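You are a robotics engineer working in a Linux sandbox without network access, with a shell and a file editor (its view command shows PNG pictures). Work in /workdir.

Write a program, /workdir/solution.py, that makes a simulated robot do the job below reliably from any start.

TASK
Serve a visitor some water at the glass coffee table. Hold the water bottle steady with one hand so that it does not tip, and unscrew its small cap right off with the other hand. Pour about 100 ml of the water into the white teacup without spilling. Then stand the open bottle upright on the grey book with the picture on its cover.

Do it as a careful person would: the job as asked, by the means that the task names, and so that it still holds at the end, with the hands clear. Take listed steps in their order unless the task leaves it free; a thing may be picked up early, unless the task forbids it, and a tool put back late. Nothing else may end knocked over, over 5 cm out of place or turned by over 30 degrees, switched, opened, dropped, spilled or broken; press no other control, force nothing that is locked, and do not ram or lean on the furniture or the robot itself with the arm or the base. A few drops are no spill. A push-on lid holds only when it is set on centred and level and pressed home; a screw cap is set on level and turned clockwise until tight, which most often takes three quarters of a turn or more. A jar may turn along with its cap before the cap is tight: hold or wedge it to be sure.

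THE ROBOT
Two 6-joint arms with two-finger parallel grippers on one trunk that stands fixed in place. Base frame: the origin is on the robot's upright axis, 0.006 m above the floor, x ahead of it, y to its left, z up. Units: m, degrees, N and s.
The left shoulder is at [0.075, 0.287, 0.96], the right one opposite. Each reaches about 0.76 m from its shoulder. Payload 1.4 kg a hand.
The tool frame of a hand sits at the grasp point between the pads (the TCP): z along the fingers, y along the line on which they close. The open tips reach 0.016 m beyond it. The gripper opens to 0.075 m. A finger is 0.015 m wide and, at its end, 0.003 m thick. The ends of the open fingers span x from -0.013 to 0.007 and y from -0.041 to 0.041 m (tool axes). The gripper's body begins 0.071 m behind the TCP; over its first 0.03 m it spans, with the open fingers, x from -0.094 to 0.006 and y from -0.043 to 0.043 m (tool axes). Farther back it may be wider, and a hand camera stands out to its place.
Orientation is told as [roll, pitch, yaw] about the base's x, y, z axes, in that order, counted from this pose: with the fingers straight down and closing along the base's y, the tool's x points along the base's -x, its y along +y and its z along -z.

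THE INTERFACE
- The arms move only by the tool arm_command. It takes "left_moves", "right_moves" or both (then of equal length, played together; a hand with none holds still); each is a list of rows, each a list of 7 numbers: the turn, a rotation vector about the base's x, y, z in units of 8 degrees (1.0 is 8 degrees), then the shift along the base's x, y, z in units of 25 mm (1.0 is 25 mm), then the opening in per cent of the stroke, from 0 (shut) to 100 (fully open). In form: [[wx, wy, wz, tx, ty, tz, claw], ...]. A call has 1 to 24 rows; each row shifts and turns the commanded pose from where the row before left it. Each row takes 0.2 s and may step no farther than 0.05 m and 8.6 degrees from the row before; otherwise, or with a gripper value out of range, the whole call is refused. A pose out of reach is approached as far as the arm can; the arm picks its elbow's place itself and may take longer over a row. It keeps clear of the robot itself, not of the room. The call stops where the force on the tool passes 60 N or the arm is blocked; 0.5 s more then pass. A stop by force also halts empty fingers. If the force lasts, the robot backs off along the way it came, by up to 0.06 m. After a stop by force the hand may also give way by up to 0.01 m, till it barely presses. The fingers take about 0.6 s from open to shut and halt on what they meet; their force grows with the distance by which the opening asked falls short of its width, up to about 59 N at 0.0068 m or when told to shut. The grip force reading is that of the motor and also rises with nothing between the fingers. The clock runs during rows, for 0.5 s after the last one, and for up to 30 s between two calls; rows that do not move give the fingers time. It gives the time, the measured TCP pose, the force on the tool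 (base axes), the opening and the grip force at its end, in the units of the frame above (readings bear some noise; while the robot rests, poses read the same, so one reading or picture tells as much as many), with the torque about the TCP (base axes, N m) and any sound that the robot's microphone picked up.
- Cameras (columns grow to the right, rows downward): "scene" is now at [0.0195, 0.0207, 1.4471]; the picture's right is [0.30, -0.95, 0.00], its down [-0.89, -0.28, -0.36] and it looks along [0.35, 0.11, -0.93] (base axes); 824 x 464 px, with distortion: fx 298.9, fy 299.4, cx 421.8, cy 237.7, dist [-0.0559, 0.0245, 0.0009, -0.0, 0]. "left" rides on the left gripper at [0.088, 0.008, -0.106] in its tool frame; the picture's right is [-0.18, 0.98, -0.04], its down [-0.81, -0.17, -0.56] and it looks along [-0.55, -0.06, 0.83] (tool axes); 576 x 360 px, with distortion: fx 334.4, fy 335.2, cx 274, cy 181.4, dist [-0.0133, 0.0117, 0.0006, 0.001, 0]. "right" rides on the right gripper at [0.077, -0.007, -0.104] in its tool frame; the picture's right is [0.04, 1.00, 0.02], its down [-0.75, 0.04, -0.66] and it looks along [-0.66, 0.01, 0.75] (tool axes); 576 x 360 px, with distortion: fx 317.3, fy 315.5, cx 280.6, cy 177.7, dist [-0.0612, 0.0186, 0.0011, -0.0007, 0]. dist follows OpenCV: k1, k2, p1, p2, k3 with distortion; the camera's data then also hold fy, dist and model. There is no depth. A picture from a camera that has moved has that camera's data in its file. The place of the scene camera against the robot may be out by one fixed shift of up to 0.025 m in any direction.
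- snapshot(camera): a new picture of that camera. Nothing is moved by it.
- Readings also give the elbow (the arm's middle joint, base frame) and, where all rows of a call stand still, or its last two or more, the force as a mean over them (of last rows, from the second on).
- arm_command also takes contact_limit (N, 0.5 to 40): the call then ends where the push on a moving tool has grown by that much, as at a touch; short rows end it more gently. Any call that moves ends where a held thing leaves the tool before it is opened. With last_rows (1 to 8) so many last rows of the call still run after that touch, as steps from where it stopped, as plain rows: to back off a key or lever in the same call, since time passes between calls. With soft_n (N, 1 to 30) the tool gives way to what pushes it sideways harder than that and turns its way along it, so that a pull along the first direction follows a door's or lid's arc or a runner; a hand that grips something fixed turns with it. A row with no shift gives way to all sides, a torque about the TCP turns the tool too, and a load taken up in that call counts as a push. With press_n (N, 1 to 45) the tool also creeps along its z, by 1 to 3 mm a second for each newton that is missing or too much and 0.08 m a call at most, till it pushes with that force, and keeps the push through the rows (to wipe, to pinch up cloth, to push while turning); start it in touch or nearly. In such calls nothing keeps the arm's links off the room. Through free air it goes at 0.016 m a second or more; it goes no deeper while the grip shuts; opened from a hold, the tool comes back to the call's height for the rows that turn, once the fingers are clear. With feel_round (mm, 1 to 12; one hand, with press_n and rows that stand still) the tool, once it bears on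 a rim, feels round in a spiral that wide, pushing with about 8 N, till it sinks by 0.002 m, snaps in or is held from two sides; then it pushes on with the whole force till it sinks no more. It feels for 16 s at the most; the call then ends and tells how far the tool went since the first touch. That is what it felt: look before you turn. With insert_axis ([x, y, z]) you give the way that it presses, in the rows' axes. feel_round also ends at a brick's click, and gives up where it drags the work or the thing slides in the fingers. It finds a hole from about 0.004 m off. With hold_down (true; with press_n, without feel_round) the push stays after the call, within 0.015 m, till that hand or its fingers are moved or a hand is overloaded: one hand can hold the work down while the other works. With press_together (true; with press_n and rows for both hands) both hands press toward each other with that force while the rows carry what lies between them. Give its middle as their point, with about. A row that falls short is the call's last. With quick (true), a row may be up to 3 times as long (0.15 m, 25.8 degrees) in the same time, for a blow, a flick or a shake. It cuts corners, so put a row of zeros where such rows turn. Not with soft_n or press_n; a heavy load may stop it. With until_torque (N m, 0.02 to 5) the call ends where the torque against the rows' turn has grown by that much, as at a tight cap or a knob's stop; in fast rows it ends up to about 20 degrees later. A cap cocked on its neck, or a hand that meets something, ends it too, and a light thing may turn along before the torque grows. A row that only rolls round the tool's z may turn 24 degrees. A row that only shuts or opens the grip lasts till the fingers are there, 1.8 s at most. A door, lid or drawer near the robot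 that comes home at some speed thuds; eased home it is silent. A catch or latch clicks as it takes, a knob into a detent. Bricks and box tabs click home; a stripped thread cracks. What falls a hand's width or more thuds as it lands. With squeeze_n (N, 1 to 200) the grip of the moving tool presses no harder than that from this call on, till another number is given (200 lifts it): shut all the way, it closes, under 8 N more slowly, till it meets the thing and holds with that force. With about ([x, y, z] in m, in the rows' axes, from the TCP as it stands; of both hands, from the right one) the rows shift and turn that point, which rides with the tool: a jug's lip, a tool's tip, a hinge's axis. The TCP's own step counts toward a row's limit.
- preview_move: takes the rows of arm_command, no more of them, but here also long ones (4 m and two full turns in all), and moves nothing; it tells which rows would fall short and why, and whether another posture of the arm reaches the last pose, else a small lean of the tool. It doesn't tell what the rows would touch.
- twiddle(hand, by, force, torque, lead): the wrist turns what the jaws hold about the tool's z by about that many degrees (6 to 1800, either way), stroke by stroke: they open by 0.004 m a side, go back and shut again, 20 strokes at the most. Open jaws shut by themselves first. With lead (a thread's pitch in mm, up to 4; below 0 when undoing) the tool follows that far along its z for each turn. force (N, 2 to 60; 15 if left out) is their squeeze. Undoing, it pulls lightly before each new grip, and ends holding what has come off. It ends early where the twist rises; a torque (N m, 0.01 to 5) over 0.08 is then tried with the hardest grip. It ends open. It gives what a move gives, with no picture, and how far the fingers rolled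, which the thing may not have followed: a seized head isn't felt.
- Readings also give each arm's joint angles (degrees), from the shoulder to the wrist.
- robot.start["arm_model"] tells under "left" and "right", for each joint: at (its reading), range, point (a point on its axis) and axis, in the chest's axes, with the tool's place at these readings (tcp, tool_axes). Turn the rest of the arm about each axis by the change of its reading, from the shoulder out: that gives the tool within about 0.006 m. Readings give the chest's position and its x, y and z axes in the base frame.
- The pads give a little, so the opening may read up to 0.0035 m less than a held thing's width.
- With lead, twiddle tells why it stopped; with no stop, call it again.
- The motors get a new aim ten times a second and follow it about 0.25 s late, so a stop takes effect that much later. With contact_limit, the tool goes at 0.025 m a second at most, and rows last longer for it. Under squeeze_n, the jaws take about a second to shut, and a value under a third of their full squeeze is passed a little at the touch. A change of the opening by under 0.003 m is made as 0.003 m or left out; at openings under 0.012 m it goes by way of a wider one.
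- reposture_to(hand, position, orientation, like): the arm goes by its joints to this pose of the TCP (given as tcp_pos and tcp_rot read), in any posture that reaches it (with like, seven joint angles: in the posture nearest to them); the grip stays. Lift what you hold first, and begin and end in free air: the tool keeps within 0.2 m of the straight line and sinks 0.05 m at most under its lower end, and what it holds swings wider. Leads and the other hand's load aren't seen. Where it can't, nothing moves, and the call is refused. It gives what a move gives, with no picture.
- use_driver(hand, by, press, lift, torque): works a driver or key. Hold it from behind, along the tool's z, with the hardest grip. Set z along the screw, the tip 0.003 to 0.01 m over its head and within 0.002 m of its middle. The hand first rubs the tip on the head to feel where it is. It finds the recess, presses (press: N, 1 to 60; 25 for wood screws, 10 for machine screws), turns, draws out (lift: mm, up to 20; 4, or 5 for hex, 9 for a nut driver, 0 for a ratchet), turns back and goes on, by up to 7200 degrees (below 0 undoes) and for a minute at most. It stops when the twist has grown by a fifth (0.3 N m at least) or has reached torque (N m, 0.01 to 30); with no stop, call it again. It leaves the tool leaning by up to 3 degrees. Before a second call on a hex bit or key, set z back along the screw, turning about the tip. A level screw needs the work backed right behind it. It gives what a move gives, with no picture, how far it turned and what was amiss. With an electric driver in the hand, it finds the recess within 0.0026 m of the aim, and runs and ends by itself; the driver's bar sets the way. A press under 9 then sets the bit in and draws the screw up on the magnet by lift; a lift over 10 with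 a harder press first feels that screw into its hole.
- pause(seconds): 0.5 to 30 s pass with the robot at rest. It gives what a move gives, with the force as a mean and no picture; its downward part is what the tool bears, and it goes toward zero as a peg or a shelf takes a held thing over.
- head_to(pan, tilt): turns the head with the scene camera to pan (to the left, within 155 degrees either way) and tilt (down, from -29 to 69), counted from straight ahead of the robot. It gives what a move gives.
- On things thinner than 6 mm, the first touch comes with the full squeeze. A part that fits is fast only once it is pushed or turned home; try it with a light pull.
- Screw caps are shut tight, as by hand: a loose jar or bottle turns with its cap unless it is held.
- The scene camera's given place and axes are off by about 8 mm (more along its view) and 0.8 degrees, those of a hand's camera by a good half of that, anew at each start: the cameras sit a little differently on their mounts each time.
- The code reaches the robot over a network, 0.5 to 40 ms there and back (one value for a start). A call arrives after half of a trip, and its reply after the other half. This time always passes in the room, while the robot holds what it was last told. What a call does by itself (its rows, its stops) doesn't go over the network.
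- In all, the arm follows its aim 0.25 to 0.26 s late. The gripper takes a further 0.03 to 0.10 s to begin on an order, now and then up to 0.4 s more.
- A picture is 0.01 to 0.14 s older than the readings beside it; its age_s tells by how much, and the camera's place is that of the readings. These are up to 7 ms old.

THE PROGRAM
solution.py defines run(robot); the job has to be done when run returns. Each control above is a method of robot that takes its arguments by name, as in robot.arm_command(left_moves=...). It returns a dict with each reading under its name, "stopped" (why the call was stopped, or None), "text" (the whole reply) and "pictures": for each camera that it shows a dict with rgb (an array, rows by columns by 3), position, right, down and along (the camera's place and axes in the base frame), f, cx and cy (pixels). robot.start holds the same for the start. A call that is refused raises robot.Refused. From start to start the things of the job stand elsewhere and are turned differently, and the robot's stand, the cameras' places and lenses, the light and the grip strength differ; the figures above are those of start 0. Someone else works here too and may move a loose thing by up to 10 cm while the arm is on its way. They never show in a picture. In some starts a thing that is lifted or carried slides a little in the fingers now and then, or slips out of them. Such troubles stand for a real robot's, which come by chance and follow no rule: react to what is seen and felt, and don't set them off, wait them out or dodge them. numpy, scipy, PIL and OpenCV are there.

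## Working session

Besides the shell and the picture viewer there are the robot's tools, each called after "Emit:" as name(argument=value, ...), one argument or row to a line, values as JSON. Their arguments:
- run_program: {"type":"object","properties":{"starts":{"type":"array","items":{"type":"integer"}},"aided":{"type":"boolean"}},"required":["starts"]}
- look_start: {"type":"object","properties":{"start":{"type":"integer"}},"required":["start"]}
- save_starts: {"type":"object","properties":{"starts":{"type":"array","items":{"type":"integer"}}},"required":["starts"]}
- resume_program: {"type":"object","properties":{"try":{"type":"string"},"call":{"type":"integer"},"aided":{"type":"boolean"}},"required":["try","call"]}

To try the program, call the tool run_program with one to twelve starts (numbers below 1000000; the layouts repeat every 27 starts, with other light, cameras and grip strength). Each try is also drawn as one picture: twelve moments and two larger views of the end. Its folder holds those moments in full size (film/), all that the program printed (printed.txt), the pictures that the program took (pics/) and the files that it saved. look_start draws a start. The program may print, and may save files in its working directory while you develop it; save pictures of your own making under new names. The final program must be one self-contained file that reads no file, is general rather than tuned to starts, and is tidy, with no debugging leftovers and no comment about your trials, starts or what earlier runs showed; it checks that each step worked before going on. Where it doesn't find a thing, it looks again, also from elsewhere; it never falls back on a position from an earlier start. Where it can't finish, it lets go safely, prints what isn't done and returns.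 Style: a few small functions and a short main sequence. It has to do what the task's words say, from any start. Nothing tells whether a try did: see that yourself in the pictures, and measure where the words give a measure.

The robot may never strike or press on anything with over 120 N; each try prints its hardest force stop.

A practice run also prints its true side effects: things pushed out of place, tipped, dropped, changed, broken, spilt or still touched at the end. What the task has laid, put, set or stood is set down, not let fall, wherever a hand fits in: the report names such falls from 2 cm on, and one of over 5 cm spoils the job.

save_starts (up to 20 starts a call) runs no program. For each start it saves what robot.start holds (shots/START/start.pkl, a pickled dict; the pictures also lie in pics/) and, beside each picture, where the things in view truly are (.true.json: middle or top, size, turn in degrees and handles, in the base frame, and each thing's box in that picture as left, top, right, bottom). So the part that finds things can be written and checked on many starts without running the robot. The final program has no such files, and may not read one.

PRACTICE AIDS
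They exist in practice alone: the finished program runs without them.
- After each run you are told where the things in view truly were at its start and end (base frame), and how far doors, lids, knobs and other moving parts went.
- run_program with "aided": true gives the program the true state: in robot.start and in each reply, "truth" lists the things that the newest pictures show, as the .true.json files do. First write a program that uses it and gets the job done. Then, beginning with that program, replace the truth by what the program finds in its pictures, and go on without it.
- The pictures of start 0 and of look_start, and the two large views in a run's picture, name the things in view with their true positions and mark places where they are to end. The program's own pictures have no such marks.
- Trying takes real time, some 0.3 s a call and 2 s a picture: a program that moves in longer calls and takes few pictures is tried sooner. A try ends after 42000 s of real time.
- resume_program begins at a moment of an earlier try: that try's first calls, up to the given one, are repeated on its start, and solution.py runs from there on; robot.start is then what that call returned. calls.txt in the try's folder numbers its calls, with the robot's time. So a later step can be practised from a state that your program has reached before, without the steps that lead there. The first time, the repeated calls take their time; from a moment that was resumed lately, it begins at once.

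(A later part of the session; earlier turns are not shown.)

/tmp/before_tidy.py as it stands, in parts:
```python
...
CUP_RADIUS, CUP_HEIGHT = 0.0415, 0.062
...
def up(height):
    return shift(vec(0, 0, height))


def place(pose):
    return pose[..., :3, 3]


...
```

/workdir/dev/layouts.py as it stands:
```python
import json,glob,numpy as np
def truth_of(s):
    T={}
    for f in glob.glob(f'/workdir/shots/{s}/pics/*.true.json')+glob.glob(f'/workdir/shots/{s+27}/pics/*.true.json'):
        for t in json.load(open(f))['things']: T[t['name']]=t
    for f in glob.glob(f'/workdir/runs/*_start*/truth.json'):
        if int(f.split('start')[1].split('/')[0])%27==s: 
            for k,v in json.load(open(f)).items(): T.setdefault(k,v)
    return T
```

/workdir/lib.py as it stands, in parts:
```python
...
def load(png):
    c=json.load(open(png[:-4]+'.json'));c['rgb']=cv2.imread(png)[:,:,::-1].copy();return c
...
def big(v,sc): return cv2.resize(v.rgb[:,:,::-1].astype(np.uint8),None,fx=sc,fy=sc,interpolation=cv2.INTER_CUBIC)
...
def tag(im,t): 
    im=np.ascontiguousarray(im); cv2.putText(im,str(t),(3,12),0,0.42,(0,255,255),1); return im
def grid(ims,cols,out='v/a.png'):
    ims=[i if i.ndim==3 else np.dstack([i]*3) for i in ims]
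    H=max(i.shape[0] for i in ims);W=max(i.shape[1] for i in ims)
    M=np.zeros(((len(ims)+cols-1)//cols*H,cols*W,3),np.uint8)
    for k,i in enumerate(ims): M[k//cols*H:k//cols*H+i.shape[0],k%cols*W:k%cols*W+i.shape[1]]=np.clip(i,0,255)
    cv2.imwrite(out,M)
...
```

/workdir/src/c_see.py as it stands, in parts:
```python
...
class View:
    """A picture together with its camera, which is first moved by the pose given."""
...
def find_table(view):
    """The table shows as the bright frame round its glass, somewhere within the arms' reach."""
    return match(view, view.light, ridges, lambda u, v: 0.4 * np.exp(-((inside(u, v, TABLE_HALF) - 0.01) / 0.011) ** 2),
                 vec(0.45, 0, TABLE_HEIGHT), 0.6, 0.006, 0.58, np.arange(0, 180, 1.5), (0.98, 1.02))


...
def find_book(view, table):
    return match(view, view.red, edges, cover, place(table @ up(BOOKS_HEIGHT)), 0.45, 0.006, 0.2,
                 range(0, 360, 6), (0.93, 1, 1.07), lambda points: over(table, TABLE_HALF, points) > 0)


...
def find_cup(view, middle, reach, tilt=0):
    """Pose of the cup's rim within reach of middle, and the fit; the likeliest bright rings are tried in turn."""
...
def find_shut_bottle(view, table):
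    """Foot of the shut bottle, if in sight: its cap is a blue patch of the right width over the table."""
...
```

Emit:
run_program(
  starts=[108,110,113,114,116,117,119,123,125,129,130,131],
  aided=false,
)

```text
start 108: the program ran to its end; ended at 567 s after 562 calls; force stops 0; side effects: none; picture: runs/040_start108/film.png
truly, at the start (base frame, m): water bottle middle [0.359, -0.099, 0.513], turned 45.0 degrees; teacup middle [0.275, 0.244, 0.438], turned -9.0 degrees; grey design book middle [0.361, -0.368, 0.459], turned -94.0 degrees; lid middle [0.359, -0.099, 0.617], turned 45.0 degrees; grey design book cover middle [0.362, -0.368, 0.469], turned to -0.0 degrees (shut 0.0, open 175.0); black photo book cover middle [0.374, -0.344, 0.445], turned to -0.0 degrees (shut 0.0, open 175.0); black photo book middle [0.376, -0.344, 0.427], turned 86.0 degrees
truly, at the end (base frame, m): water bottle middle [0.398, -0.39, 0.577], turned -117.0 degrees; teacup middle [0.275, 0.244, 0.438], turned -9.0 degrees; grey design book middle [0.361, -0.368, 0.459], turned -94.0 degrees
truly, parts that move: grey design book cover turns from 0 (shut) to 175 (open) degrees: -0 at the start, -0 to -0 on the way, -0 at the end; black photo book cover turns from 0 (shut) to 175 (open) degrees: -0 at the start, -0 to -0 on the way, -0 at the end
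Trouble while standing the bottle on the book: the bottle has slipped in the hand
The cup holds about 98 ml. All done.

start 110: the program ran to its end; ended at 494 s after 232 calls; force stops 0; side effects: none; picture: runs/040_start110/film.png
truly, at the start (base frame, m): water bottle middle [0.286, -0.32, 0.512], turned -156.0 degrees; teacup middle [0.353, 0.0, 0.437], turned 111.0 degrees; lid middle [0.286, -0.32, 0.616], turned -156.0 degrees; grey design book cover middle [0.06, -0.54, 0.473], turned to -0.0 degrees (shut 0.0, open 175.0)
truly, at the end (base frame, m): water bottle middle [0.286, -0.32, 0.512], turned -156.0 degrees; teacup middle [0.353, 0.0, 0.437], turned 111.0 degrees; grey design book middle [0.061, -0.542, 0.461], turned 39.0 degrees
truly, parts that move: grey design book cover turns from 0 (shut) to 175 (open) degrees: -0 at the start, -0 to -0 on the way, -0 at the end; black photo book cover turns from 0 (shut) to 175 (open) degrees: -0 at the start, -0 to -0 on the way, -0 at the end
Trouble while opening the bottle: the bottle, the cup or the book is not in sight
Trouble while opening the bottle: the left arm cannot reach that far
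Trouble while opening the bottle: the left arm cannot reach that far
Trouble while opening the bottle: the left arm cannot reach that far
Trouble while opening the bottle: the left arm cannot reach that far
Trouble while opening the bottle: the left arm cannot reach that far
Trouble while opening the bottle: the left arm cannot reach that far
Trouble while opening the bottle: the left arm cannot reach that far
The cup holds about 0 ml. Not done: opening the bottle, pouring the water, standing the bottle on the book

start 113: the program ran to its end; ended at 426 s after 473 calls; force stops 0; side effects: none; picture: runs/040_start113/film.png
truly, at the start (base frame, m): water bottle middle [0.456, -0.027, 0.516], turned 121.0 degrees; teacup middle [0.385, 0.266, 0.44], turned -25.0 degrees; grey design book middle [0.37, -0.315, 0.46], turned 84.0 degrees; lid middle [0.456, -0.027, 0.619], turned 121.0 degrees; grey design book cover middle [0.368, -0.315, 0.47], turned to -0.0 degrees (shut 0.0, open 175.0); black photo book cover middle [0.377, -0.306, 0.447], turned to -0.0 degrees (shut 0.0, open 175.0); black photo book middle [0.379, -0.306, 0.429], turned 85.0 degrees; glass coffee table middle [0.38, -0.132, 0.208], turned -96.0 degrees
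truly, at the end (base frame, m): water bottle middle [0.407, -0.338, 0.578], turned 62.0 degrees; teacup middle [0.385, 0.266, 0.44], turned -25.0 degrees; grey design book middle [0.37, -0.315, 0.46], turned 84.0 degrees
truly, parts that move: grey design book cover turns from 0 (shut) to 175 (open) degrees: -0 at the start, -0 to -0 on the way, -0 at the end; black photo book cover turns from 0 (shut) to 175 (open) degrees: -0 at the start, -0 to -0 on the way, -0 at the end
The cup holds about 96 ml. All done.

start 114: the program ran to its end; ended at 385 s after 270 calls; force stops 0; side effects: water bottle tipped; picture: runs/040_start114/film.png
truly, at the start (base frame, m): water bottle middle [0.592, 0.211, 0.51], turned 51.0 degrees; teacup middle [0.356, 0.413, 0.434], turned 108.0 degrees; grey design book middle [0.591, -0.026, 0.459], turned 105.0 degrees; lid middle [0.592, 0.211, 0.613], turned 51.0 degrees; grey design book cover middle [0.589, -0.027, 0.47], turned to -0.0 degrees (shut 0.0, open 175.0)
truly, at the end (base frame, m): water bottle middle [0.451, -0.179, 0.434], turned 31.0 degrees; teacup middle [0.356, 0.413, 0.434], turned 108.0 degrees; grey design book middle [0.591, -0.026, 0.459], turned 105.0 degrees
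truly, parts that move: grey design book cover turns from 0 (shut) to 175 (open) degrees: -0 at the start, -0 to -0 on the way, -0 at the end; black photo book cover turns from 0 (shut) to 175 (open) degrees: -0 at the start, -0 to -0 on the way, -0 at the end
Trouble while opening the bottle: the fingers have missed the cap
Trouble while clearing away: the bottle does not stand where it should
Trouble while opening the bottle: the top of the bottle is not where it was
Trouble while opening the bottle: the top of the bottle is not where it was
Trouble while opening the bottle: the top of the bottle is not where it was
Trouble while opening the bottle: the top of the bottle is not where it was
Trouble while opening the bottle: the cap is not in sight
Trouble while opening the bottle: the cap is not in sight
Trouble while opening the bottle: the top of the bottle is not where it was
The cup holds about 0 ml. Not done: opening the bottle, pouring the water, standing the bottle on the book

start 116: the program ran to its end; ended at 339 s after 389 calls; force stops 0; side effects: none; picture: runs/040_start116/film.png
truly, at the start (base frame, m): water bottle middle [0.425, -0.175, 0.524], turned 165.0 degrees; teacup middle [0.478, 0.071, 0.448], turned -23.0 degrees; grey design book middle [0.586, -0.479, 0.467], turned 168.0 degrees; lid middle [0.425, -0.175, 0.627], turned 165.0 degrees; grey design book cover middle [0.586, -0.48, 0.477], turned to -0.0 degrees (shut 0.0, open 175.0); black photo book cover middle [0.583, -0.467, 0.454], turned to -0.0 degrees (shut 0.0, open 175.0); black photo book middle [0.582, -0.469, 0.436], turned -23.0 degrees; glass coffee table middle [0.549, -0.299, 0.216], turned -92.0 degrees
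truly, at the end (base frame, m): water bottle middle [0.587, -0.469, 0.585], turned -163.0 degrees; teacup middle [0.539, 0.042, 0.448], turned -24.0 degrees; grey design book middle [0.586, -0.479, 0.467], turned 168.0 degrees
truly, parts that move: grey design book cover turns from 0 (shut) to 175 (open) degrees: -0 at the start, -0 to -0 on the way, -0 at the end; black photo book cover turns from 0 (shut) to 175 (open) degrees: -0 at the start, -0 to -0 on the way, -0 at the end
Aiming by one view: the left arm would not get there
The cup holds about 101 ml. All done.

start 117: the program ran to its end; ended at 485 s after 521 calls; force stops 0; side effects: water bottle broken; picture: runs/040_start117/film.png
truly, at the start (base frame, m): water bottle middle [0.331, -0.068, 0.513], turned -72.0 degrees; teacup middle [0.403, 0.06, 0.438], turned 172.0 degrees; grey design book middle [0.547, -0.454, 0.457], turned -102.0 degrees; lid middle [0.331, -0.068, 0.617], turned -72.0 degrees; grey design book cover middle [0.549, -0.454, 0.467], turned to -0.0 degrees (shut 0.0, open 175.0)
truly, at the end (base frame, m): water bottle middle [0.546, -0.448, 0.575], turned 168.0 degrees; teacup middle [0.403, 0.06, 0.438], turned 172.0 degrees; grey design book middle [0.547, -0.454, 0.457], turned -102.0 degrees
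truly, parts that move: grey design book cover turns from 0 (shut) to 175 (open) degrees: -0 at the start, -0 to -0 on the way, -0 at the end; black photo book cover turns from 0 (shut) to 175 (open) degrees: -0 at the start, -0 to -0 on the way, -0 at the end
Trouble while opening the bottle: the left arm was stopped: stopped in row 4 (right hand): the held thing left the tool; the commanded pose is now the measured one
The cup holds about 102 ml. All done.

start 119: the program ran to its end; ended at 428 s after 483 calls; force stops 0; side effects: none; picture: runs/040_start119/film.png
truly, at the start (base frame, m): water bottle middle [0.504, 0.102, 0.51], turned 70.0 degrees; teacup middle [0.448, 0.375, 0.435], turned 60.0 degrees; grey design book middle [0.545, -0.194, 0.456], turned 75.0 degrees; lid middle [0.504, 0.102, 0.614], turned 70.0 degrees; grey design book cover middle [0.543, -0.194, 0.467], turned to -0.0 degrees (shut 0.0, open 175.0); black photo book cover middle [0.552, -0.185, 0.442], turned to -0.0 degrees (shut 0.0, open 175.0); black photo book middle [0.55, -0.185, 0.424], turned -106.0 degrees; glass coffee table middle [0.514, -0.003, 0.202], turned -85.0 degrees
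truly, at the end (base frame, m): water bottle middle [0.55, -0.202, 0.575], turned -43.0 degrees; teacup middle [0.448, 0.375, 0.435], turned 60.0 degrees; grey design book middle [0.545, -0.194, 0.456], turned 75.0 degrees
truly, parts that move: grey design book cover turns from 0 (shut) to 175 (open) degrees: -0 at the start, -0 to -0 on the way, -0 at the end; black photo book cover turns from 0 (shut) to 175 (open) degrees: -0 at the start, -0 to -0 on the way, -0 at the end
The cup holds about 98 ml. All done.

start 123: the program ran to its end; ended at 426 s after 479 calls; force stops 0; side effects: none; picture: runs/040_start123/film.png
truly, at the start (base frame, m): water bottle middle [0.577, -0.043, 0.517], turned -126.0 degrees; teacup middle [0.525, 0.261, 0.442], turned 76.0 degrees; grey design book middle [0.694, -0.282, 0.465], turned -37.0 degrees; lid middle [0.577, -0.043, 0.621], turned -126.0 degrees; grey design book cover middle [0.695, -0.28, 0.476], turned to -0.0 degrees (shut 0.0, open 175.0); black photo book cover middle [0.689, -0.264, 0.451], turned to -0.0 degrees (shut 0.0, open 175.0); black photo book middle [0.69, -0.263, 0.432], turned 146.0 degrees
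truly, at the end (base frame, m): water bottle middle [0.685, -0.279, 0.584], turned -155.0 degrees; teacup middle [0.525, 0.261, 0.442], turned 76.0 degrees; grey design book middle [0.694, -0.282, 0.465], turned -37.0 degrees
truly, parts that move: grey design book cover turns from 0 (shut) to 175 (open) degrees: -0 at the start, -0 to -0 on the way, -0 at the end; black photo book cover turns from 0 (shut) to 175 (open) degrees: -0 at the start, -0 to -0 on the way, -0 at the end
The cup holds about 95 ml. All done.

start 125: the program ran to its end; ended at 1003 s after 511 calls; force stops 0; side effects: none; picture: runs/040_start125/film.png
truly, at the start (base frame, m): water bottle middle [0.492, -0.127, 0.522], turned -42.0 degrees; teacup middle [0.561, -0.246, 0.447], turned 170.0 degrees; grey design book middle [0.364, 0.173, 0.466], turned 96.0 degrees; lid middle [0.492, -0.127, 0.626], turned -42.0 degrees; grey design book cover middle [0.362, 0.173, 0.476], turned to -0.0 degrees (shut 0.0, open 175.0); black photo book cover middle [0.357, 0.182, 0.453], turned to -0.0 degrees (shut 0.0, open 175.0); black photo book middle [0.355, 0.182, 0.435], turned -83.0 degrees
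truly, at the end (base frame, m): water bottle middle [0.492, -0.127, 0.522], turned -42.0 degrees; teacup middle [0.561, -0.246, 0.447], turned 170.0 degrees; grey design book middle [0.364, 0.173, 0.466], turned 96.0 degrees
truly, parts that move: grey design book cover turns from 0 (shut) to 175 (open) degrees: -0 at the start, -0 to -0 on the way, -0 at the end; black photo book cover turns from 0 (shut) to 175 (open) degrees: -0 at the start, -0 to -0 on the way, -0 at the end
Trouble while opening the bottle: the bottle, the cup or the book is not in sight
Trouble while opening the bottle: the bottle, the cup or the book is not in sight
Trouble while opening the bottle: the bottle, the cup or the book is not in sight
Trouble while opening the bottle: the bottle, the cup or the book is not in sight
Trouble while opening the bottle: the bottle, the cup or the book is not in sight
Trouble while opening the bottle: the bottle, the cup or the book is not in sight
Trouble while opening the bottle: there is no way to reach the bottle with both hands
Trouble while opening the bottle: there is no way to reach the bottle with both hands
The cup holds about 0 ml. Not done: opening the bottle, pouring the water, standing the bottle on the book

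start 129: the program ran to its end; ended at 433 s after 464 calls; force stops 0; side effects: none; picture: runs/040_start129/film.png
truly, at the start (base frame, m): water bottle middle [0.598, 0.086, 0.513], turned -162.0 degrees; teacup middle [0.462, 0.198, 0.438], turned -105.0 degrees; grey design book middle [0.598, -0.298, 0.459], turned 104.0 degrees; lid middle [0.598, 0.086, 0.617], turned -162.0 degrees
truly, at the end (base frame, m): water bottle middle [0.605, -0.293, 0.577], turned -117.0 degrees; teacup middle [0.462, 0.198, 0.438], turned -105.0 degrees; grey design book middle [0.598, -0.298, 0.459], turned 104.0 degrees
truly, parts that move: grey design book cover turns from 0 (shut) to 175 (open) degrees: -0 at the start, -0 to -0 on the way, -0 at the end; black photo book cover turns from 0 (shut) to 175 (open) degrees: -0 at the start, -0 to -0 on the way, -0 at the end
The cup holds about 100 ml. All done.

start 130: the program ran to its end; ended at 774 s after 629 calls; force stops 0; side effects: none; picture: runs/040_start130/film.png
truly, at the start (base frame, m): water bottle middle [0.516, -0.039, 0.515], turned 146.0 degrees; teacup middle [0.261, 0.044, 0.439], turned -128.0 degrees; grey design book middle [0.452, -0.324, 0.457], turned 105.0 degrees; lid middle [0.516, -0.039, 0.618], turned 146.0 degrees; grey design book cover middle [0.451, -0.325, 0.467], turned to -0.0 degrees (shut 0.0, open 175.0); black photo book cover middle [0.438, -0.341, 0.444], turned to -0.0 degrees (shut 0.0, open 175.0); black photo book middle [0.436, -0.342, 0.427], turned -75.0 degrees
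truly, at the end (base frame, m): water bottle middle [0.459, -0.32, 0.575], turned 110.0 degrees; teacup middle [0.261, 0.044, 0.439], turned -128.0 degrees; grey design book middle [0.452, -0.324, 0.457], turned 105.0 degrees
truly, parts that move: grey design book cover turns from 0 (shut) to 175 (open) degrees: -0 at the start, -0 to -0 on the way, -0 at the end; black photo book cover turns from 0 (shut) to 175 (open) degrees: -0 at the start, -0 to -0 on the way, -0 at the end
Trouble while opening the bottle: the bottle, the cup or the book is not in sight
Trouble while opening the bottle: the bottle, the cup or the book is not in sight
Trouble while opening the bottle: the top of the bottle is not where it was
The cup holds about 98 ml. All done.

start 131: the program ran to its end; ended at 365 s after 204 calls; force stops 0; side effects: none; picture: runs/040_start131/film.png
truly, at the start (base frame, m): water bottle middle [0.461, -0.185, 0.511], turned 121.0 degrees; teacup middle [0.405, 0.029, 0.436], turned 22.0 degrees; grey design book middle [0.511, -0.515, 0.459], turned -153.0 degrees; lid middle [0.461, -0.185, 0.615], turned 121.0 degrees; grey design book cover middle [0.512, -0.516, 0.47], turned to -0.0 degrees (shut 0.0, open 175.0); black photo book cover middle [0.516, -0.512, 0.445], turned to -0.0 degrees (shut 0.0, open 175.0); black photo book middle [0.517, -0.513, 0.426], turned 27.0 degrees
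truly, at the end (base frame, m): water bottle middle [0.349, -0.103, 0.511], turned -109.0 degrees; teacup middle [0.405, 0.029, 0.436], turned 22.0 degrees; grey design book middle [0.511, -0.515, 0.459], turned -153.0 degrees
truly, parts that move: grey design book cover turns from 0 (shut) to 175 (open) degrees: -0 at the start, -0 to -0 on the way, -0 at the end; black photo book cover turns from 0 (shut) to 175 (open) degrees: -0 at the start, -0 to -0 on the way, -0 at the end
Trouble while opening the bottle: the bottle has slipped in the hand
Trouble while opening the bottle: something is in the way
Trouble while opening the bottle: something is in the way
Trouble while opening the bottle: something is in the way
Trouble while opening the bottle: something is in the way
Trouble while opening the bottle: something is in the way
Trouble while opening the bottle: something is in the way
Trouble while opening the bottle: something is in the way
The cup holds about 0 ml. Not done: opening the bottle, pouring the water, standing the bottle on the book
```

```bash
cd /workdir && cat dev/aid.py lib.py && ls runs/040_start110 && ls runs/040_start110/pics | head -50 && head -30 runs/040_start110/calls.txt
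```

```text
import pickle as _pk, sys as _sys, time as _time
np.set_printoptions(precision=4, suppress=True, linewidth=200)
_LOG = []; _NOTES = open("notes.txt", "w")
def note(*a):
    print(len(_LOG), *[round(float(x), 4) if isinstance(x, (float, np.floating)) else np.round(x, 4) if isinstance(x, (list, tuple)) else x for x in a], file=_NOTES, flush=True)
_run = run
class _Proxy:
    def __init__(s, r): s._r = r; s.start = r.start; s.Refused = r.Refused
    def __getattr__(s, n):
        def call(**kw):
            f = _sys._getframe(1); st = []; me = f.f_locals.get("self"); loc = {}
            while f and f.f_code.co_name != "run":
                st.append(f.f_code.co_name)
                loc.update({k: np.array(v) for k, v in f.f_locals.items() if k in ("tilt", "heading", "spin", "foot", "cap")})
                job = f.f_locals.get("self"); f = f.f_back
            r = getattr(s._r, n)(**kw)
            e = dict(call=n, stack=st, loc=loc, reply={k: v for k, v in r.items() if k != "pictures"}, kw={k: v for k, v in kw.items()}, cpu=_time.process_time())
            if isinstance(me, Arm): e.update(arm=me.name, goal=me.goal, aim=me.aim, pose=me.pose, eye=getattr(me, "eye", None), other=me.other and me.other.pose, load=me.load)
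            if isinstance(job, Layout): e.update(world={k: None if getattr(job, k, None) is None else np.array(getattr(job, k)) for k in ("table", "book", "bottle", "cup", "scene_error")})
            _LOG.append(e)
            if r.get("stopped") or any(w in r.get("text", "") for w in ("leant", "sound", "out of reach", "short")):
                note("!!", r.get("stopped"), [l for l in r["text"].split("\n") if not l.startswith(("left_", "right_", "chest", "head", "clock")) and "allow a turn" not in l].__repr__())
            return r
        return call
def run(robot):
    try: _run(_Proxy(robot))
    finally: _pk.dump(_LOG, open("log.pkl", "wb"))
import json,glob,sys,os,pickle,time
for _f in sorted(glob.glob('/workdir/src/*.py')): exec(compile(open(_f).read(),_f,'exec'))
exec(open('/workdir/dev/layouts.py').read())
np.set_printoptions(precision=4, suppress=True, linewidth=170)
def load(png):
    c=json.load(open(png[:-4]+'.json'));c['rgb']=cv2.imread(png)[:,:,::-1].copy();return c
def draw(im,v,P,sc,col=(0,255,0),r=1):
    for u in v.pixels(np.asarray(P,float).reshape(-1,3)):
        if np.all(np.abs(u)<5000): cv2.circle(im,tuple(((u+.5)*sc-.5).round().astype(int)),r,col,-1)
def big(v,sc): return cv2.resize(v.rgb[:,:,::-1].astype(np.uint8),None,fx=sc,fy=sc,interpolation=cv2.INTER_CUBIC)
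def crop(im,uv,sc,w,h=None):
    h=h or w; return cv2.getRectSubPix(im,(w,h),tuple(float(round(x)) for x in (np.asarray(uv)+.5)*sc))
def tag(im,t): 
    im=np.ascontiguousarray(im); cv2.putText(im,str(t),(3,12),0,0.42,(0,255,255),1); return im
def grid(ims,cols,out='v/a.png'):
    ims=[i if i.ndim==3 else np.dstack([i]*3) for i in ims]
    H=max(i.shape[0] for i in ims);W=max(i.shape[1] for i in ims)
    M=np.zeros(((len(ims)+cols-1)//cols*H,cols*W,3),np.uint8)
    for k,i in enumerate(ims): M[k//cols*H:k//cols*H+i.shape[0],k%cols*W:k%cols*W+i.shape[1]]=np.clip(i,0,255)
    cv2.imwrite(out,M)
def surveys():
    for d in sorted(glob.glob('runs/01[34]_*'),key=lambda d:int(d.split('start')[1])):
        s=int(d.split('start')[1]); yield s,d,truth_of(s%27)
def cupfoot(t): return np.array([t['centre'][0]-0.013*np.cos(np.radians(t['yaw'])),t['centre'][1]-0.013*np.sin(np.radians(t['yaw'])),t['foot_top_z'][0]])
def looks(d):
    """(log entry, View with eye correction, hand pose, png) of every snapshot in a run"""
    L=pickle.load(open(d+'/log.pkl','rb')); pics=[p for p in sorted(glob.glob(d+'/pics/*.png')) if not os.path.basename(p).startswith('000')]
    snaps=[(i+1,e) for i,e in enumerate(L) if e['call']=='snapshot']; out=[]
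    for (i,e),p in zip(snaps,pics):
        c=load(p); e['i']=i; e['png']=p; e['T']={t['name']:t for t in e['reply'].get('truth',[])}
        if e['kw']['camera']=='scene': e['view']=View(c,shift(e['world']['scene_error']) if 'world' in e and e['world']['scene_error'] is not None else np.eye(4))
        else:
            e['gap']=([x['reply'][e['kw']['camera']+'_finger_gap'] for x in L[:i] if 'left_finger_gap' in x['reply']] or [0.075])[-1]
            later=[x for x in L[i:] if x.get('arm')==e['kw']['camera'] and x.get('eye') is not None]
            eye=later[0]['eye'] if later else e['eye']
            e['view']=View(c,shift(e['pose'][:3,:3]@eye[0])) if eye is not None else View(c)
        out.append(e)
    return out
def read_pose(r,n):
    p=shift(r[n+'_tcp_pos']); p[:3,:3]=Rotation.from_euler('xyz',r[n+'_tcp_rot'],degrees=True).as_matrix()*[-1,1,-1]; return p
def dataset(pat='runs/0[12][0-9]_*'):
    """scene pictures and survey hand views with the true things; (name, view, truth, stack)"""
    for d in sorted(glob.glob(pat)):
        s=int(d.split('start')[1]); T0=truth_of(s%27)
        if d[5:8] in ('013','014'):
            for p in sorted(glob.glob(d+'/pics/*.png'))[5:]: yield p,View(load(p)),T0,['survey']
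        elif os.path.exists(d+'/log.pkl') and int(d[5:8])>=17:
            for e in looks(d):
                if e['kw']['camera']=='scene' or 'survey' in e['stack']: yield e['png'],e['view'],{**T0,**e['T']},e['stack']
def watch(d):
    return [e for e in looks(d) if 'pour' in e['stack'] and e['kw']['camera']!='scene' and e['gap']>0.07 and not {'take','survey','let_go'}&set(e['stack'])]
def snaps(d):
    """lazy version of looks: entries with png and a function for the view"""
    L=pickle.load(open(d+'/log.pkl','rb')); pics=[p for p in sorted(glob.glob(d+'/pics/*.png')) if not os.path.basename(p).startswith('000')]; out=[]
    for (i,e),p in zip([(i+1,e) for i,e in enumerate(L) if e['call']=='snapshot'],pics):
        e['i']=i; e['png']=p; e['cam']=e['kw']['camera']; e['T']={t['name']:t for t in e['reply'].get('truth',[])}; out.append(e)
    return out
def view_of(e):
    if e['cam']=='scene': return View(load(e['png']),shift(e['world']['scene_error']))
    return View(load(e['png']),shift(e['pose'][:3,:3]@e['eye'][0]) if e.get('eye') is not None else np.eye(4))
calls.txt
film
film.png
pics
printed.txt
solution.py
000_left.json
000_left.png
000_right.json
000_right.png
000_scene.json
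000_scene.png
001_left.json
001_left.png
002_right.json
002_right.png
012_scene.json
012_scene.png
013_scene.json
013_scene.png
017_right.json
017_right.png
023_right.json
023_right.png
030_right.json
030_right.png
039_right.json
039_right.png
048_right.json
048_right.png
057_right.json
057_right.png
066_right.json
066_right.png
075_right.json
075_right.png
083_right.json
083_right.png
092_right.json
092_right.png
098_scene.json
098_scene.png
101_right.json
101_right.png
107_right.json
107_right.png
113_right.json
113_right.png
125_left.json
125_left.png
128_left.json
128_left.png
139_scene.json
139_scene.png
147_left.json
147_left.png
1 0.0 s snapshot
2 0.1 s snapshot
3 0.9 s preview_move
4 6.2 s arm_command
5 6.2 s preview_move
6 9.2 s arm_command
7 9.2 s preview_move
8 13.4 s arm_command
9 15.1 s head_to
10 15.1 s snapshot
11 18.9 s snapshot
12 20.3 s preview_move
13 24.6 s arm_command
14 24.6 s snapshot
15 24.6 s preview_move
16 29.0 s arm_command
17 31.3 s preview_move
18 35.6 s arm_command
19 35.6 s snapshot
20 35.7 s preview_move
21 40.0 s arm_command
22 42.2 s preview_move
23 46.7 s arm_command
24 46.7 s snapshot
25 46.8 s preview_move
26 51.3 s arm_command
27 53.6 s preview_move
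28 58.9 s arm_command
29 58.9 s preview_move
30 59.8 s arm_command
```

View /workdir/runs/040_start110/film.png

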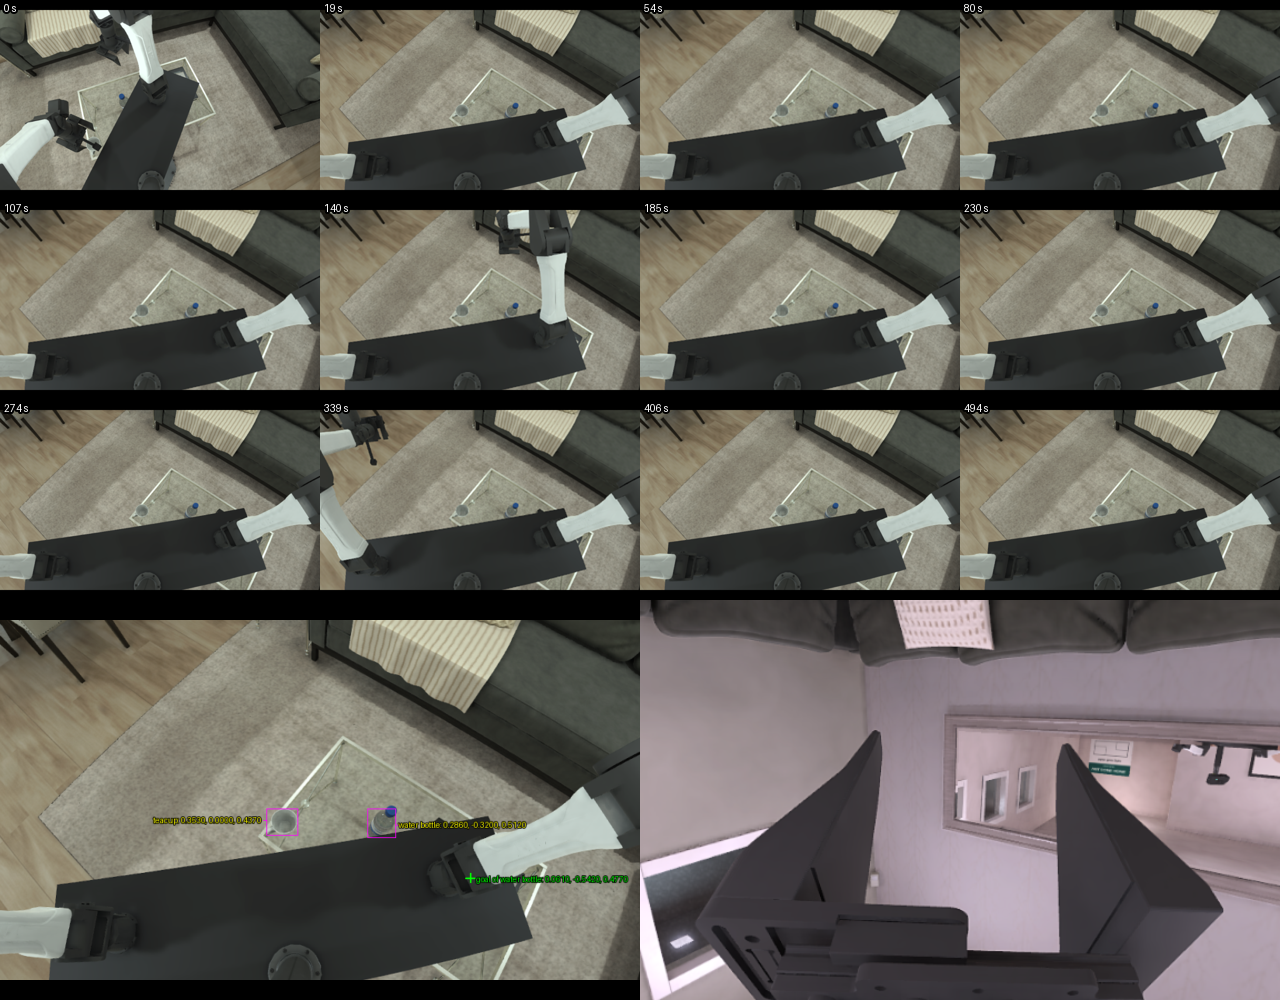

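```bash
cd /workdir && cat > t32.py <<'P'
exec(open('lib.py').read())
d=sys.argv[1]; n0=int(sys.argv[2]); n1=int(sys.argv[3])
pics=sorted(glob.glob(d+'/pics/*.png'))[5:]
table,_,fit=find_table(View(load(pics[0]))); print('table',place(table),np.degrees(np.arctan2(table[1,0],table[0,0])),fit)
ims=[]
for p in pics[n0:n1]:
    v=View(load(p))
    book,scale,fit=find_book(v,table)
    rim,cf=find_cup(v,place(table@up(CUP_HEIGHT)),0.53)
    b=find_shut_bottle(v,table)
    print(p[-14:],'book',place(book),round(np.degrees(np.arctan2(book[1,0],book[0,0]))),scale,round(fit,3),'cup',place(rim),round(cf,3),'bottle',b, 'cam',v.position)
    im=big(v,0.55 if 'scene' not in p else 0.385); ims.append(tag(im,p[-14:]))
grid(ims,4)
P
python t32.py runs/040_start110 1 21
```

```text
table [ 0.194 -0.382  0.41 ] 43.5 0.30631903Traceback (most recent call last):
  File "/workdir/t32.py", line 9, in <module>
    rim,cf=find_cup(v,place(table@up(CUP_HEIGHT)),0.53)
           ~~~~~~~~^^^^^^^^^^^^^^^^^^^^^^^^^^^^^^^^^^^^
  File "/workdir/src/c_see.py", line 125, in find_cup
    note("rim fit", round(found[-1][1], 2), place(rim))
    ^^^^
NameError: name 'note' is not defined. Did you mean: 'None'?
```

View /workdir/v/a.png

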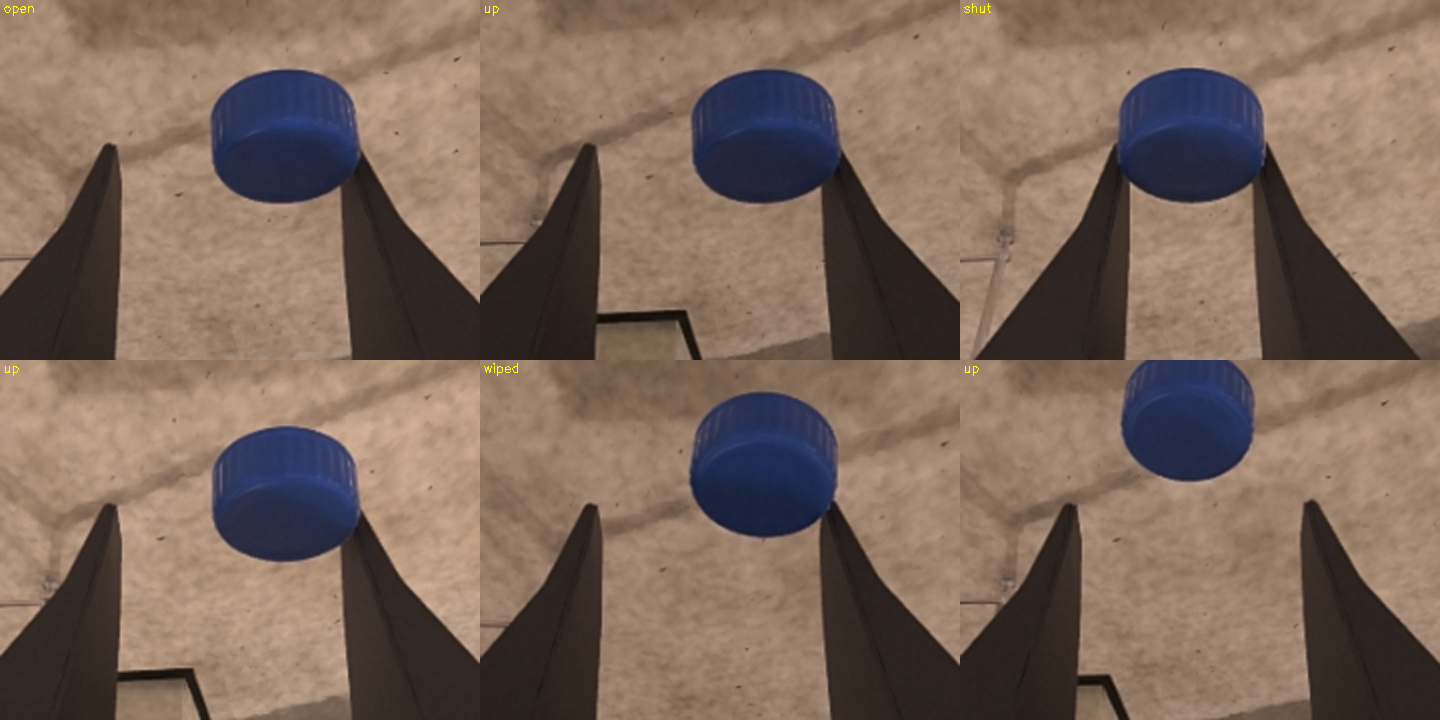

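```bash
cd /workdir && sed -i '1a note=lambda *a:None' t32.py && python t32.py runs/040_start110 1 21
```

```text
table [ 0.194 -0.382  0.41 ] 43.5 0.30631903
/013_scene.png book [ 0.072 -0.66   0.475] -84 1 0.438 cup [0.3393 0.0212 0.5146] 0.85 bottle [ 0.2781 -0.2907  0.41  ] cam [ 0.0232 -0.0122  1.4481]
/017_right.png book [ 0.042 -0.528  0.475] 42 1 0.523 cup [ 0.2647 -0.46    0.5176] 0.231 bottle None cam [-0.1718 -0.5357  0.8733]
/023_right.png book [ 0.06  -0.528  0.475] 42 1 0.583 cup [-0.0997 -0.5723  0.4395] 0.291 bottle [ 0.1486 -0.3714  0.41  ] cam [-0.0342 -0.5104  0.8766]
/030_right.png book [ 0.036 -0.534  0.475] 42 1.07 0.567 cup [ 0.3259 -0.7292  0.4267] 0.267 bottle [ 0.1733 -0.4775  0.41  ] cam [ 0.0295 -0.743   0.8739]
/039_right.png book [ 0.072 -0.534  0.475] 42 0.93 0.522 cup [ 0.2781 -0.321   0.4693] 0.432 bottle [ 0.2757 -0.3165  0.41  ] cam [ 0.2543 -0.2858  0.8751]
/048_right.png book [ 0.342 -0.552  0.475] 102 0.93 0.601 cup [ 0.1223 -0.7512  0.4164] 0.202 bottle [ 0.2615 -0.3176  0.41  ] cam [ 0.1604 -0.6193  0.8734]
/057_right.png book [ 0.42  -0.15   0.475] 90 0.93 0.502 cup [ 0.2875 -0.3503  0.4568] 0.383 bottle [ 0.2818 -0.3136  0.41  ] cam [ 0.256  -0.1681  0.8762]
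/066_right.png book [ 0.258 -0.672  0.475] -6 0.93 0.483 cup [ 0.1848 -0.7011  0.4253] 0.213 bottle None cam [ 0.2786 -0.4825  0.8741]
/075_right.png book [ 0.45  -0.204  0.475] 30 0.93 0.494 cup [ 0.3505 -0.0042  0.4731] 0.954 bottle [ 0.2895 -0.3152  0.41  ] cam [ 0.3473 -0.0387  0.874 ]
/083_right.png book [ 0.438 -0.51   0.475] -90 1.07 0.437 cup [ 0.0669 -0.7163  0.4283] 0.291 bottle [ 0.2803 -0.3187  0.41  ] cam [ 0.4107 -0.3616  0.8757]
/092_right.png book [ 0.504 -0.144  0.475] -72 0.93 0.52 cup [ 0.3513 -0.0299  0.4802] 0.57 bottle None cam [ 0.5539 -0.229   0.8753]
/098_scene.png book [ 0.072 -0.66   0.475] -84 1 0.435 cup [0.3384 0.0212 0.5175] 0.836 bottle [ 0.2782 -0.2908  0.41  ] cam [ 0.0232 -0.0122  1.4481]
/101_right.png book [ 0.048 -0.528  0.475] 42 1 0.545 cup [-0.1411 -0.7379  0.4389] 0.217 bottle None cam [-0.1746 -0.53    0.8757]
/107_right.png book [ 0.048 -0.54   0.475] 42 0.93 0.56 cup [ 0.3184 -0.2616  0.4736] 0.468 bottle None cam [-0.0343 -0.5143  0.8755]
/113_right.png book [ 0.036 -0.534  0.475] 42 1.07 0.682 cup [ 0.2747 -0.2689  0.4384] 0.373 bottle None cam [ 0.0338 -0.7437  0.8764]
s/125_left.png book [ 0.06  -0.504  0.475] 36 1 0.472 cup [ 0.3064 -0.7565  0.4593] 0.505 bottle [ 0.2886 -0.2698  0.41  ] cam [ 0.2852 -0.138   0.6524]
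s/128_left.png book [ 0.252 -0.654  0.475] -138 1 0.421 cup [ 0.2204 -0.6065  0.4761] 0.351 bottle None cam [ 0.2931 -0.1805  0.6333]
/139_scene.png book [ 0.072 -0.66   0.475] -84 1 0.433 cup [0.3383 0.0211 0.5171] 0.839 bottle [ 0.2781 -0.2908  0.41  ] cam [ 0.0232 -0.0123  1.4481]
s/147_left.png book [ 0.054 -0.51   0.475] 36 1 0.468 cup [ 0.3016 -0.746   0.468 ] 0.404 bottle [ 0.2895 -0.2746  0.41  ] cam [ 0.2884 -0.1407  0.6518]
s/151_left.png book [ 0.252 -0.66   0.475] -144 1 0.421 cup [ 0.1995 -0.6366  0.4726] 0.399 bottle None cam [ 0.2937 -0.1832  0.6343]
```

View /workdir/v/a.png

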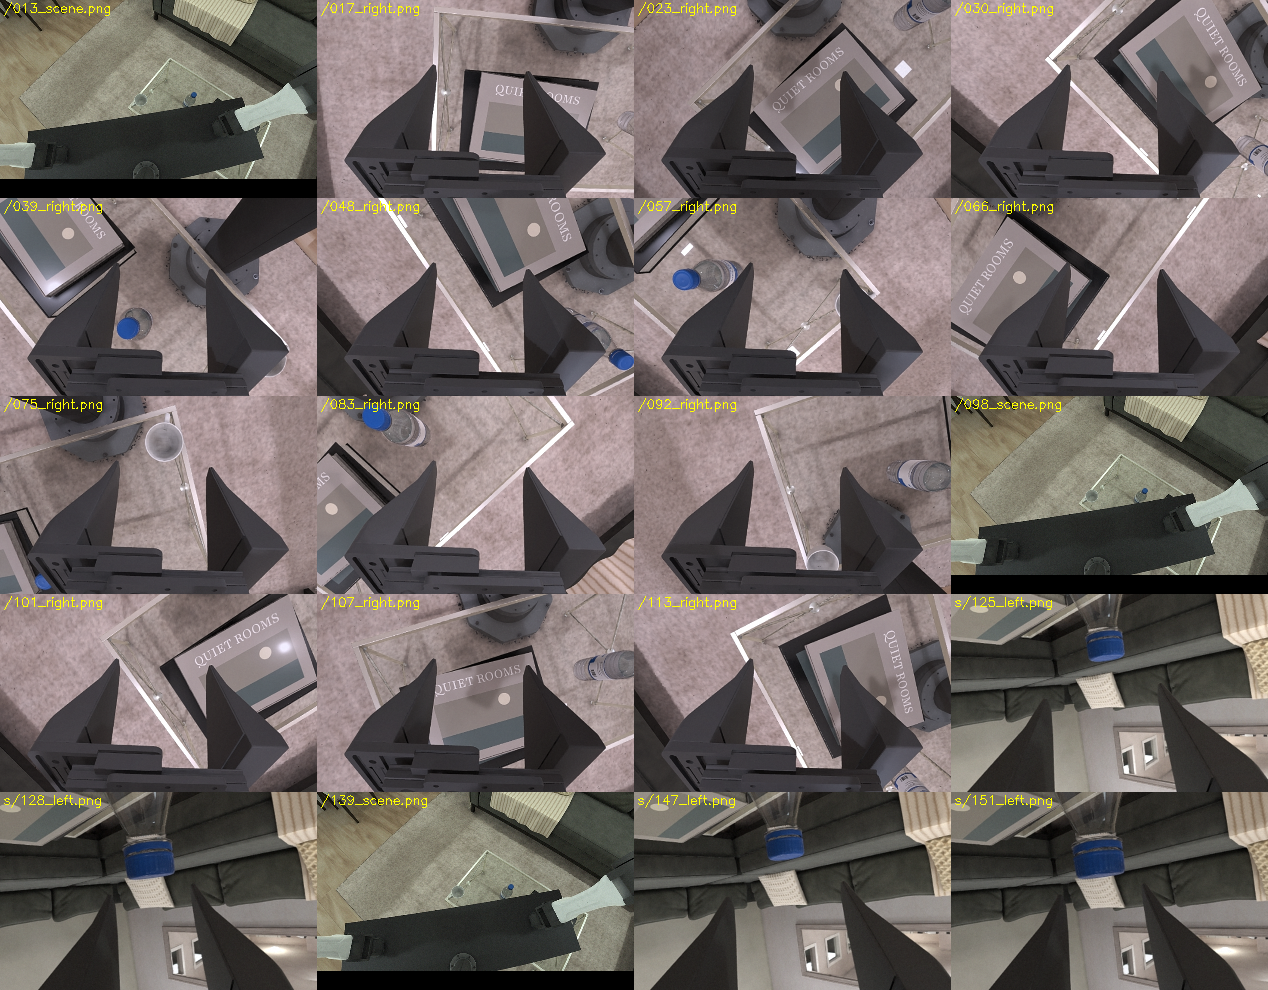

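```bash
cd /workdir && cat dev/layouts.py | cut -c1-260 | head -50; python t32.py runs/040_start125 1 21
```

```text
import json,glob,numpy as np
def truth_of(s):
    T={}
    for f in glob.glob(f'/workdir/shots/{s}/pics/*.true.json')+glob.glob(f'/workdir/shots/{s+27}/pics/*.true.json'):
        for t in json.load(open(f))['things']: T[t['name']]=t
    for f in glob.glob(f'/workdir/runs/*_start*/truth.json'):
        if int(f.split('start')[1].split('/')[0])%27==s: 
            for k,v in json.load(open(f)).items(): T.setdefault(k,v)
    return T
table [ 0.242 -0.196  0.41 ] 6.000000000000001 0.2555112
/013_scene.png book [ 0.372 -0.066  0.475] 6 0.93 0.371 cup [ 0.5696 -0.2333  0.4914] 0.92 bottle [ 0.4978 -0.1199  0.41  ] cam [ 0.0232 -0.0123  1.4481]
/019_right.png book [ 0.192 -0.048  0.475] -30 0.93 0.462 cup [0.256  0.1707 0.4414] 0.442 bottle [ 0.2093 -0.2144  0.41  ] cam [-0.1827 -0.3819  0.8139]
/028_right.png book [-0.084 -0.486  0.475] 96 1.07 0.479 cup [ 0.1787 -0.4061  0.4742] 0.207 bottle None cam [-0.1681 -0.4664  0.8735]
/037_right.png book [ 0.024 -0.234  0.475] 156 0.93 0.414 cup [ 0.1992 -0.2913  0.4644] 0.256 bottle None cam [ 0.254  -0.0784  0.8648]
/046_right.png book [-0.174 -0.252  0.475] -78 0.93 0.557 cup [ 0.2447 -0.476   0.4705] 0.157 bottle None cam [ 0.0705 -0.507   0.8738]
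/055_right.png book [ 0.366 -0.072  0.475] 162 0.93 0.471 cup [ 0.536  -0.1129  0.4386] 0.256 bottle None cam [ 0.2567 -0.0643  0.8744]
/064_right.png book [ 0.462 -0.384  0.475] 78 0.93 0.514 cup [ 0.603  -0.0755  0.4486] 0.241 bottle [ 0.4696 -0.1378  0.41  ] cam [ 0.2543 -0.3437  0.8726]
/073_right.png book [ 0.48  -0.204  0.475] 114 1 0.5 cup [ 0.5611 -0.2446  0.4774] 0.863 bottle [ 0.4866 -0.1255  0.41  ] cam [ 0.3975 -0.0413  0.8732]
/082_right.png book [ 0.456 -0.432  0.475] -90 1 0.365 cup [ 0.5554 -0.2422  0.4712] 0.913 bottle None cam [ 0.4267 -0.3199  0.8736]
/091_right.png book [0.432 0.084 0.475] 6 0.93 0.345 cup [ 0.4884 -0.143   0.4663] 0.411 bottle [ 0.4925 -0.1305  0.41  ] cam [ 0.5166 -0.0742  0.8783]
/102_right.png book [ 0.588 -0.42   0.475] -108 1 0.416 cup [ 0.5654 -0.2444  0.473 ] 0.902 bottle None cam [ 0.5534 -0.2756  0.8708]
/107_scene.png book [ 0.372 -0.066  0.475] 6 0.93 0.372 cup [ 0.5697 -0.2334  0.4913] 0.92 bottle [ 0.4978 -0.1199  0.41  ] cam [ 0.0232 -0.0123  1.4481]
/112_right.png book [ 0.168 -0.036  0.475] 54 0.93 0.496 cup [-0.1207 -0.2515  0.4454] 0.217 bottle None cam [-0.1729 -0.3769  0.8176]
/120_right.png book [-0.078 -0.486  0.475] -90 1.07 0.484 cup [ 0.1813 -0.405   0.4739] 0.215 bottle None cam [-0.1662 -0.4658  0.8749]
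/128_right.png book [ 0.024 -0.24   0.475] 156 0.93 0.39 cup [ 0.2068 -0.2891  0.4584] 0.219 bottle None cam [ 0.2536 -0.0852  0.8656]
/136_right.png book [-0.174 -0.258  0.475] -78 0.93 0.559 cup [-0.0928 -0.6107  0.4314] 0.198 bottle None cam [ 0.0749 -0.5093  0.872 ]
/144_right.png book [ 0.354 -0.042  0.475] 180 1 0.616 cup [ 0.5857 -0.3321  0.4746] 0.283 bottle None cam [ 0.2559 -0.0664  0.875 ]
/152_right.png book [ 0.468 -0.366  0.475] 84 0.93 0.503 cup [ 0.567  -0.2459  0.442 ] 0.508 bottle [ 0.4726 -0.1324  0.41  ] cam [ 0.2547 -0.3438  0.8731]
/160_right.png book [ 0.504 -0.234  0.475] 30 0.93 0.493 cup [ 0.5611 -0.2449  0.4769] 0.882 bottle [ 0.4866 -0.1254  0.41  ] cam [ 0.4008 -0.0438  0.8762]
/170_right.png book [ 0.396 -0.18   0.475] -78 0.93 0.481 cup [ 0.5692 -0.2572  0.475 ] 0.902 bottle None cam [ 0.4416 -0.3149  0.8726]
```

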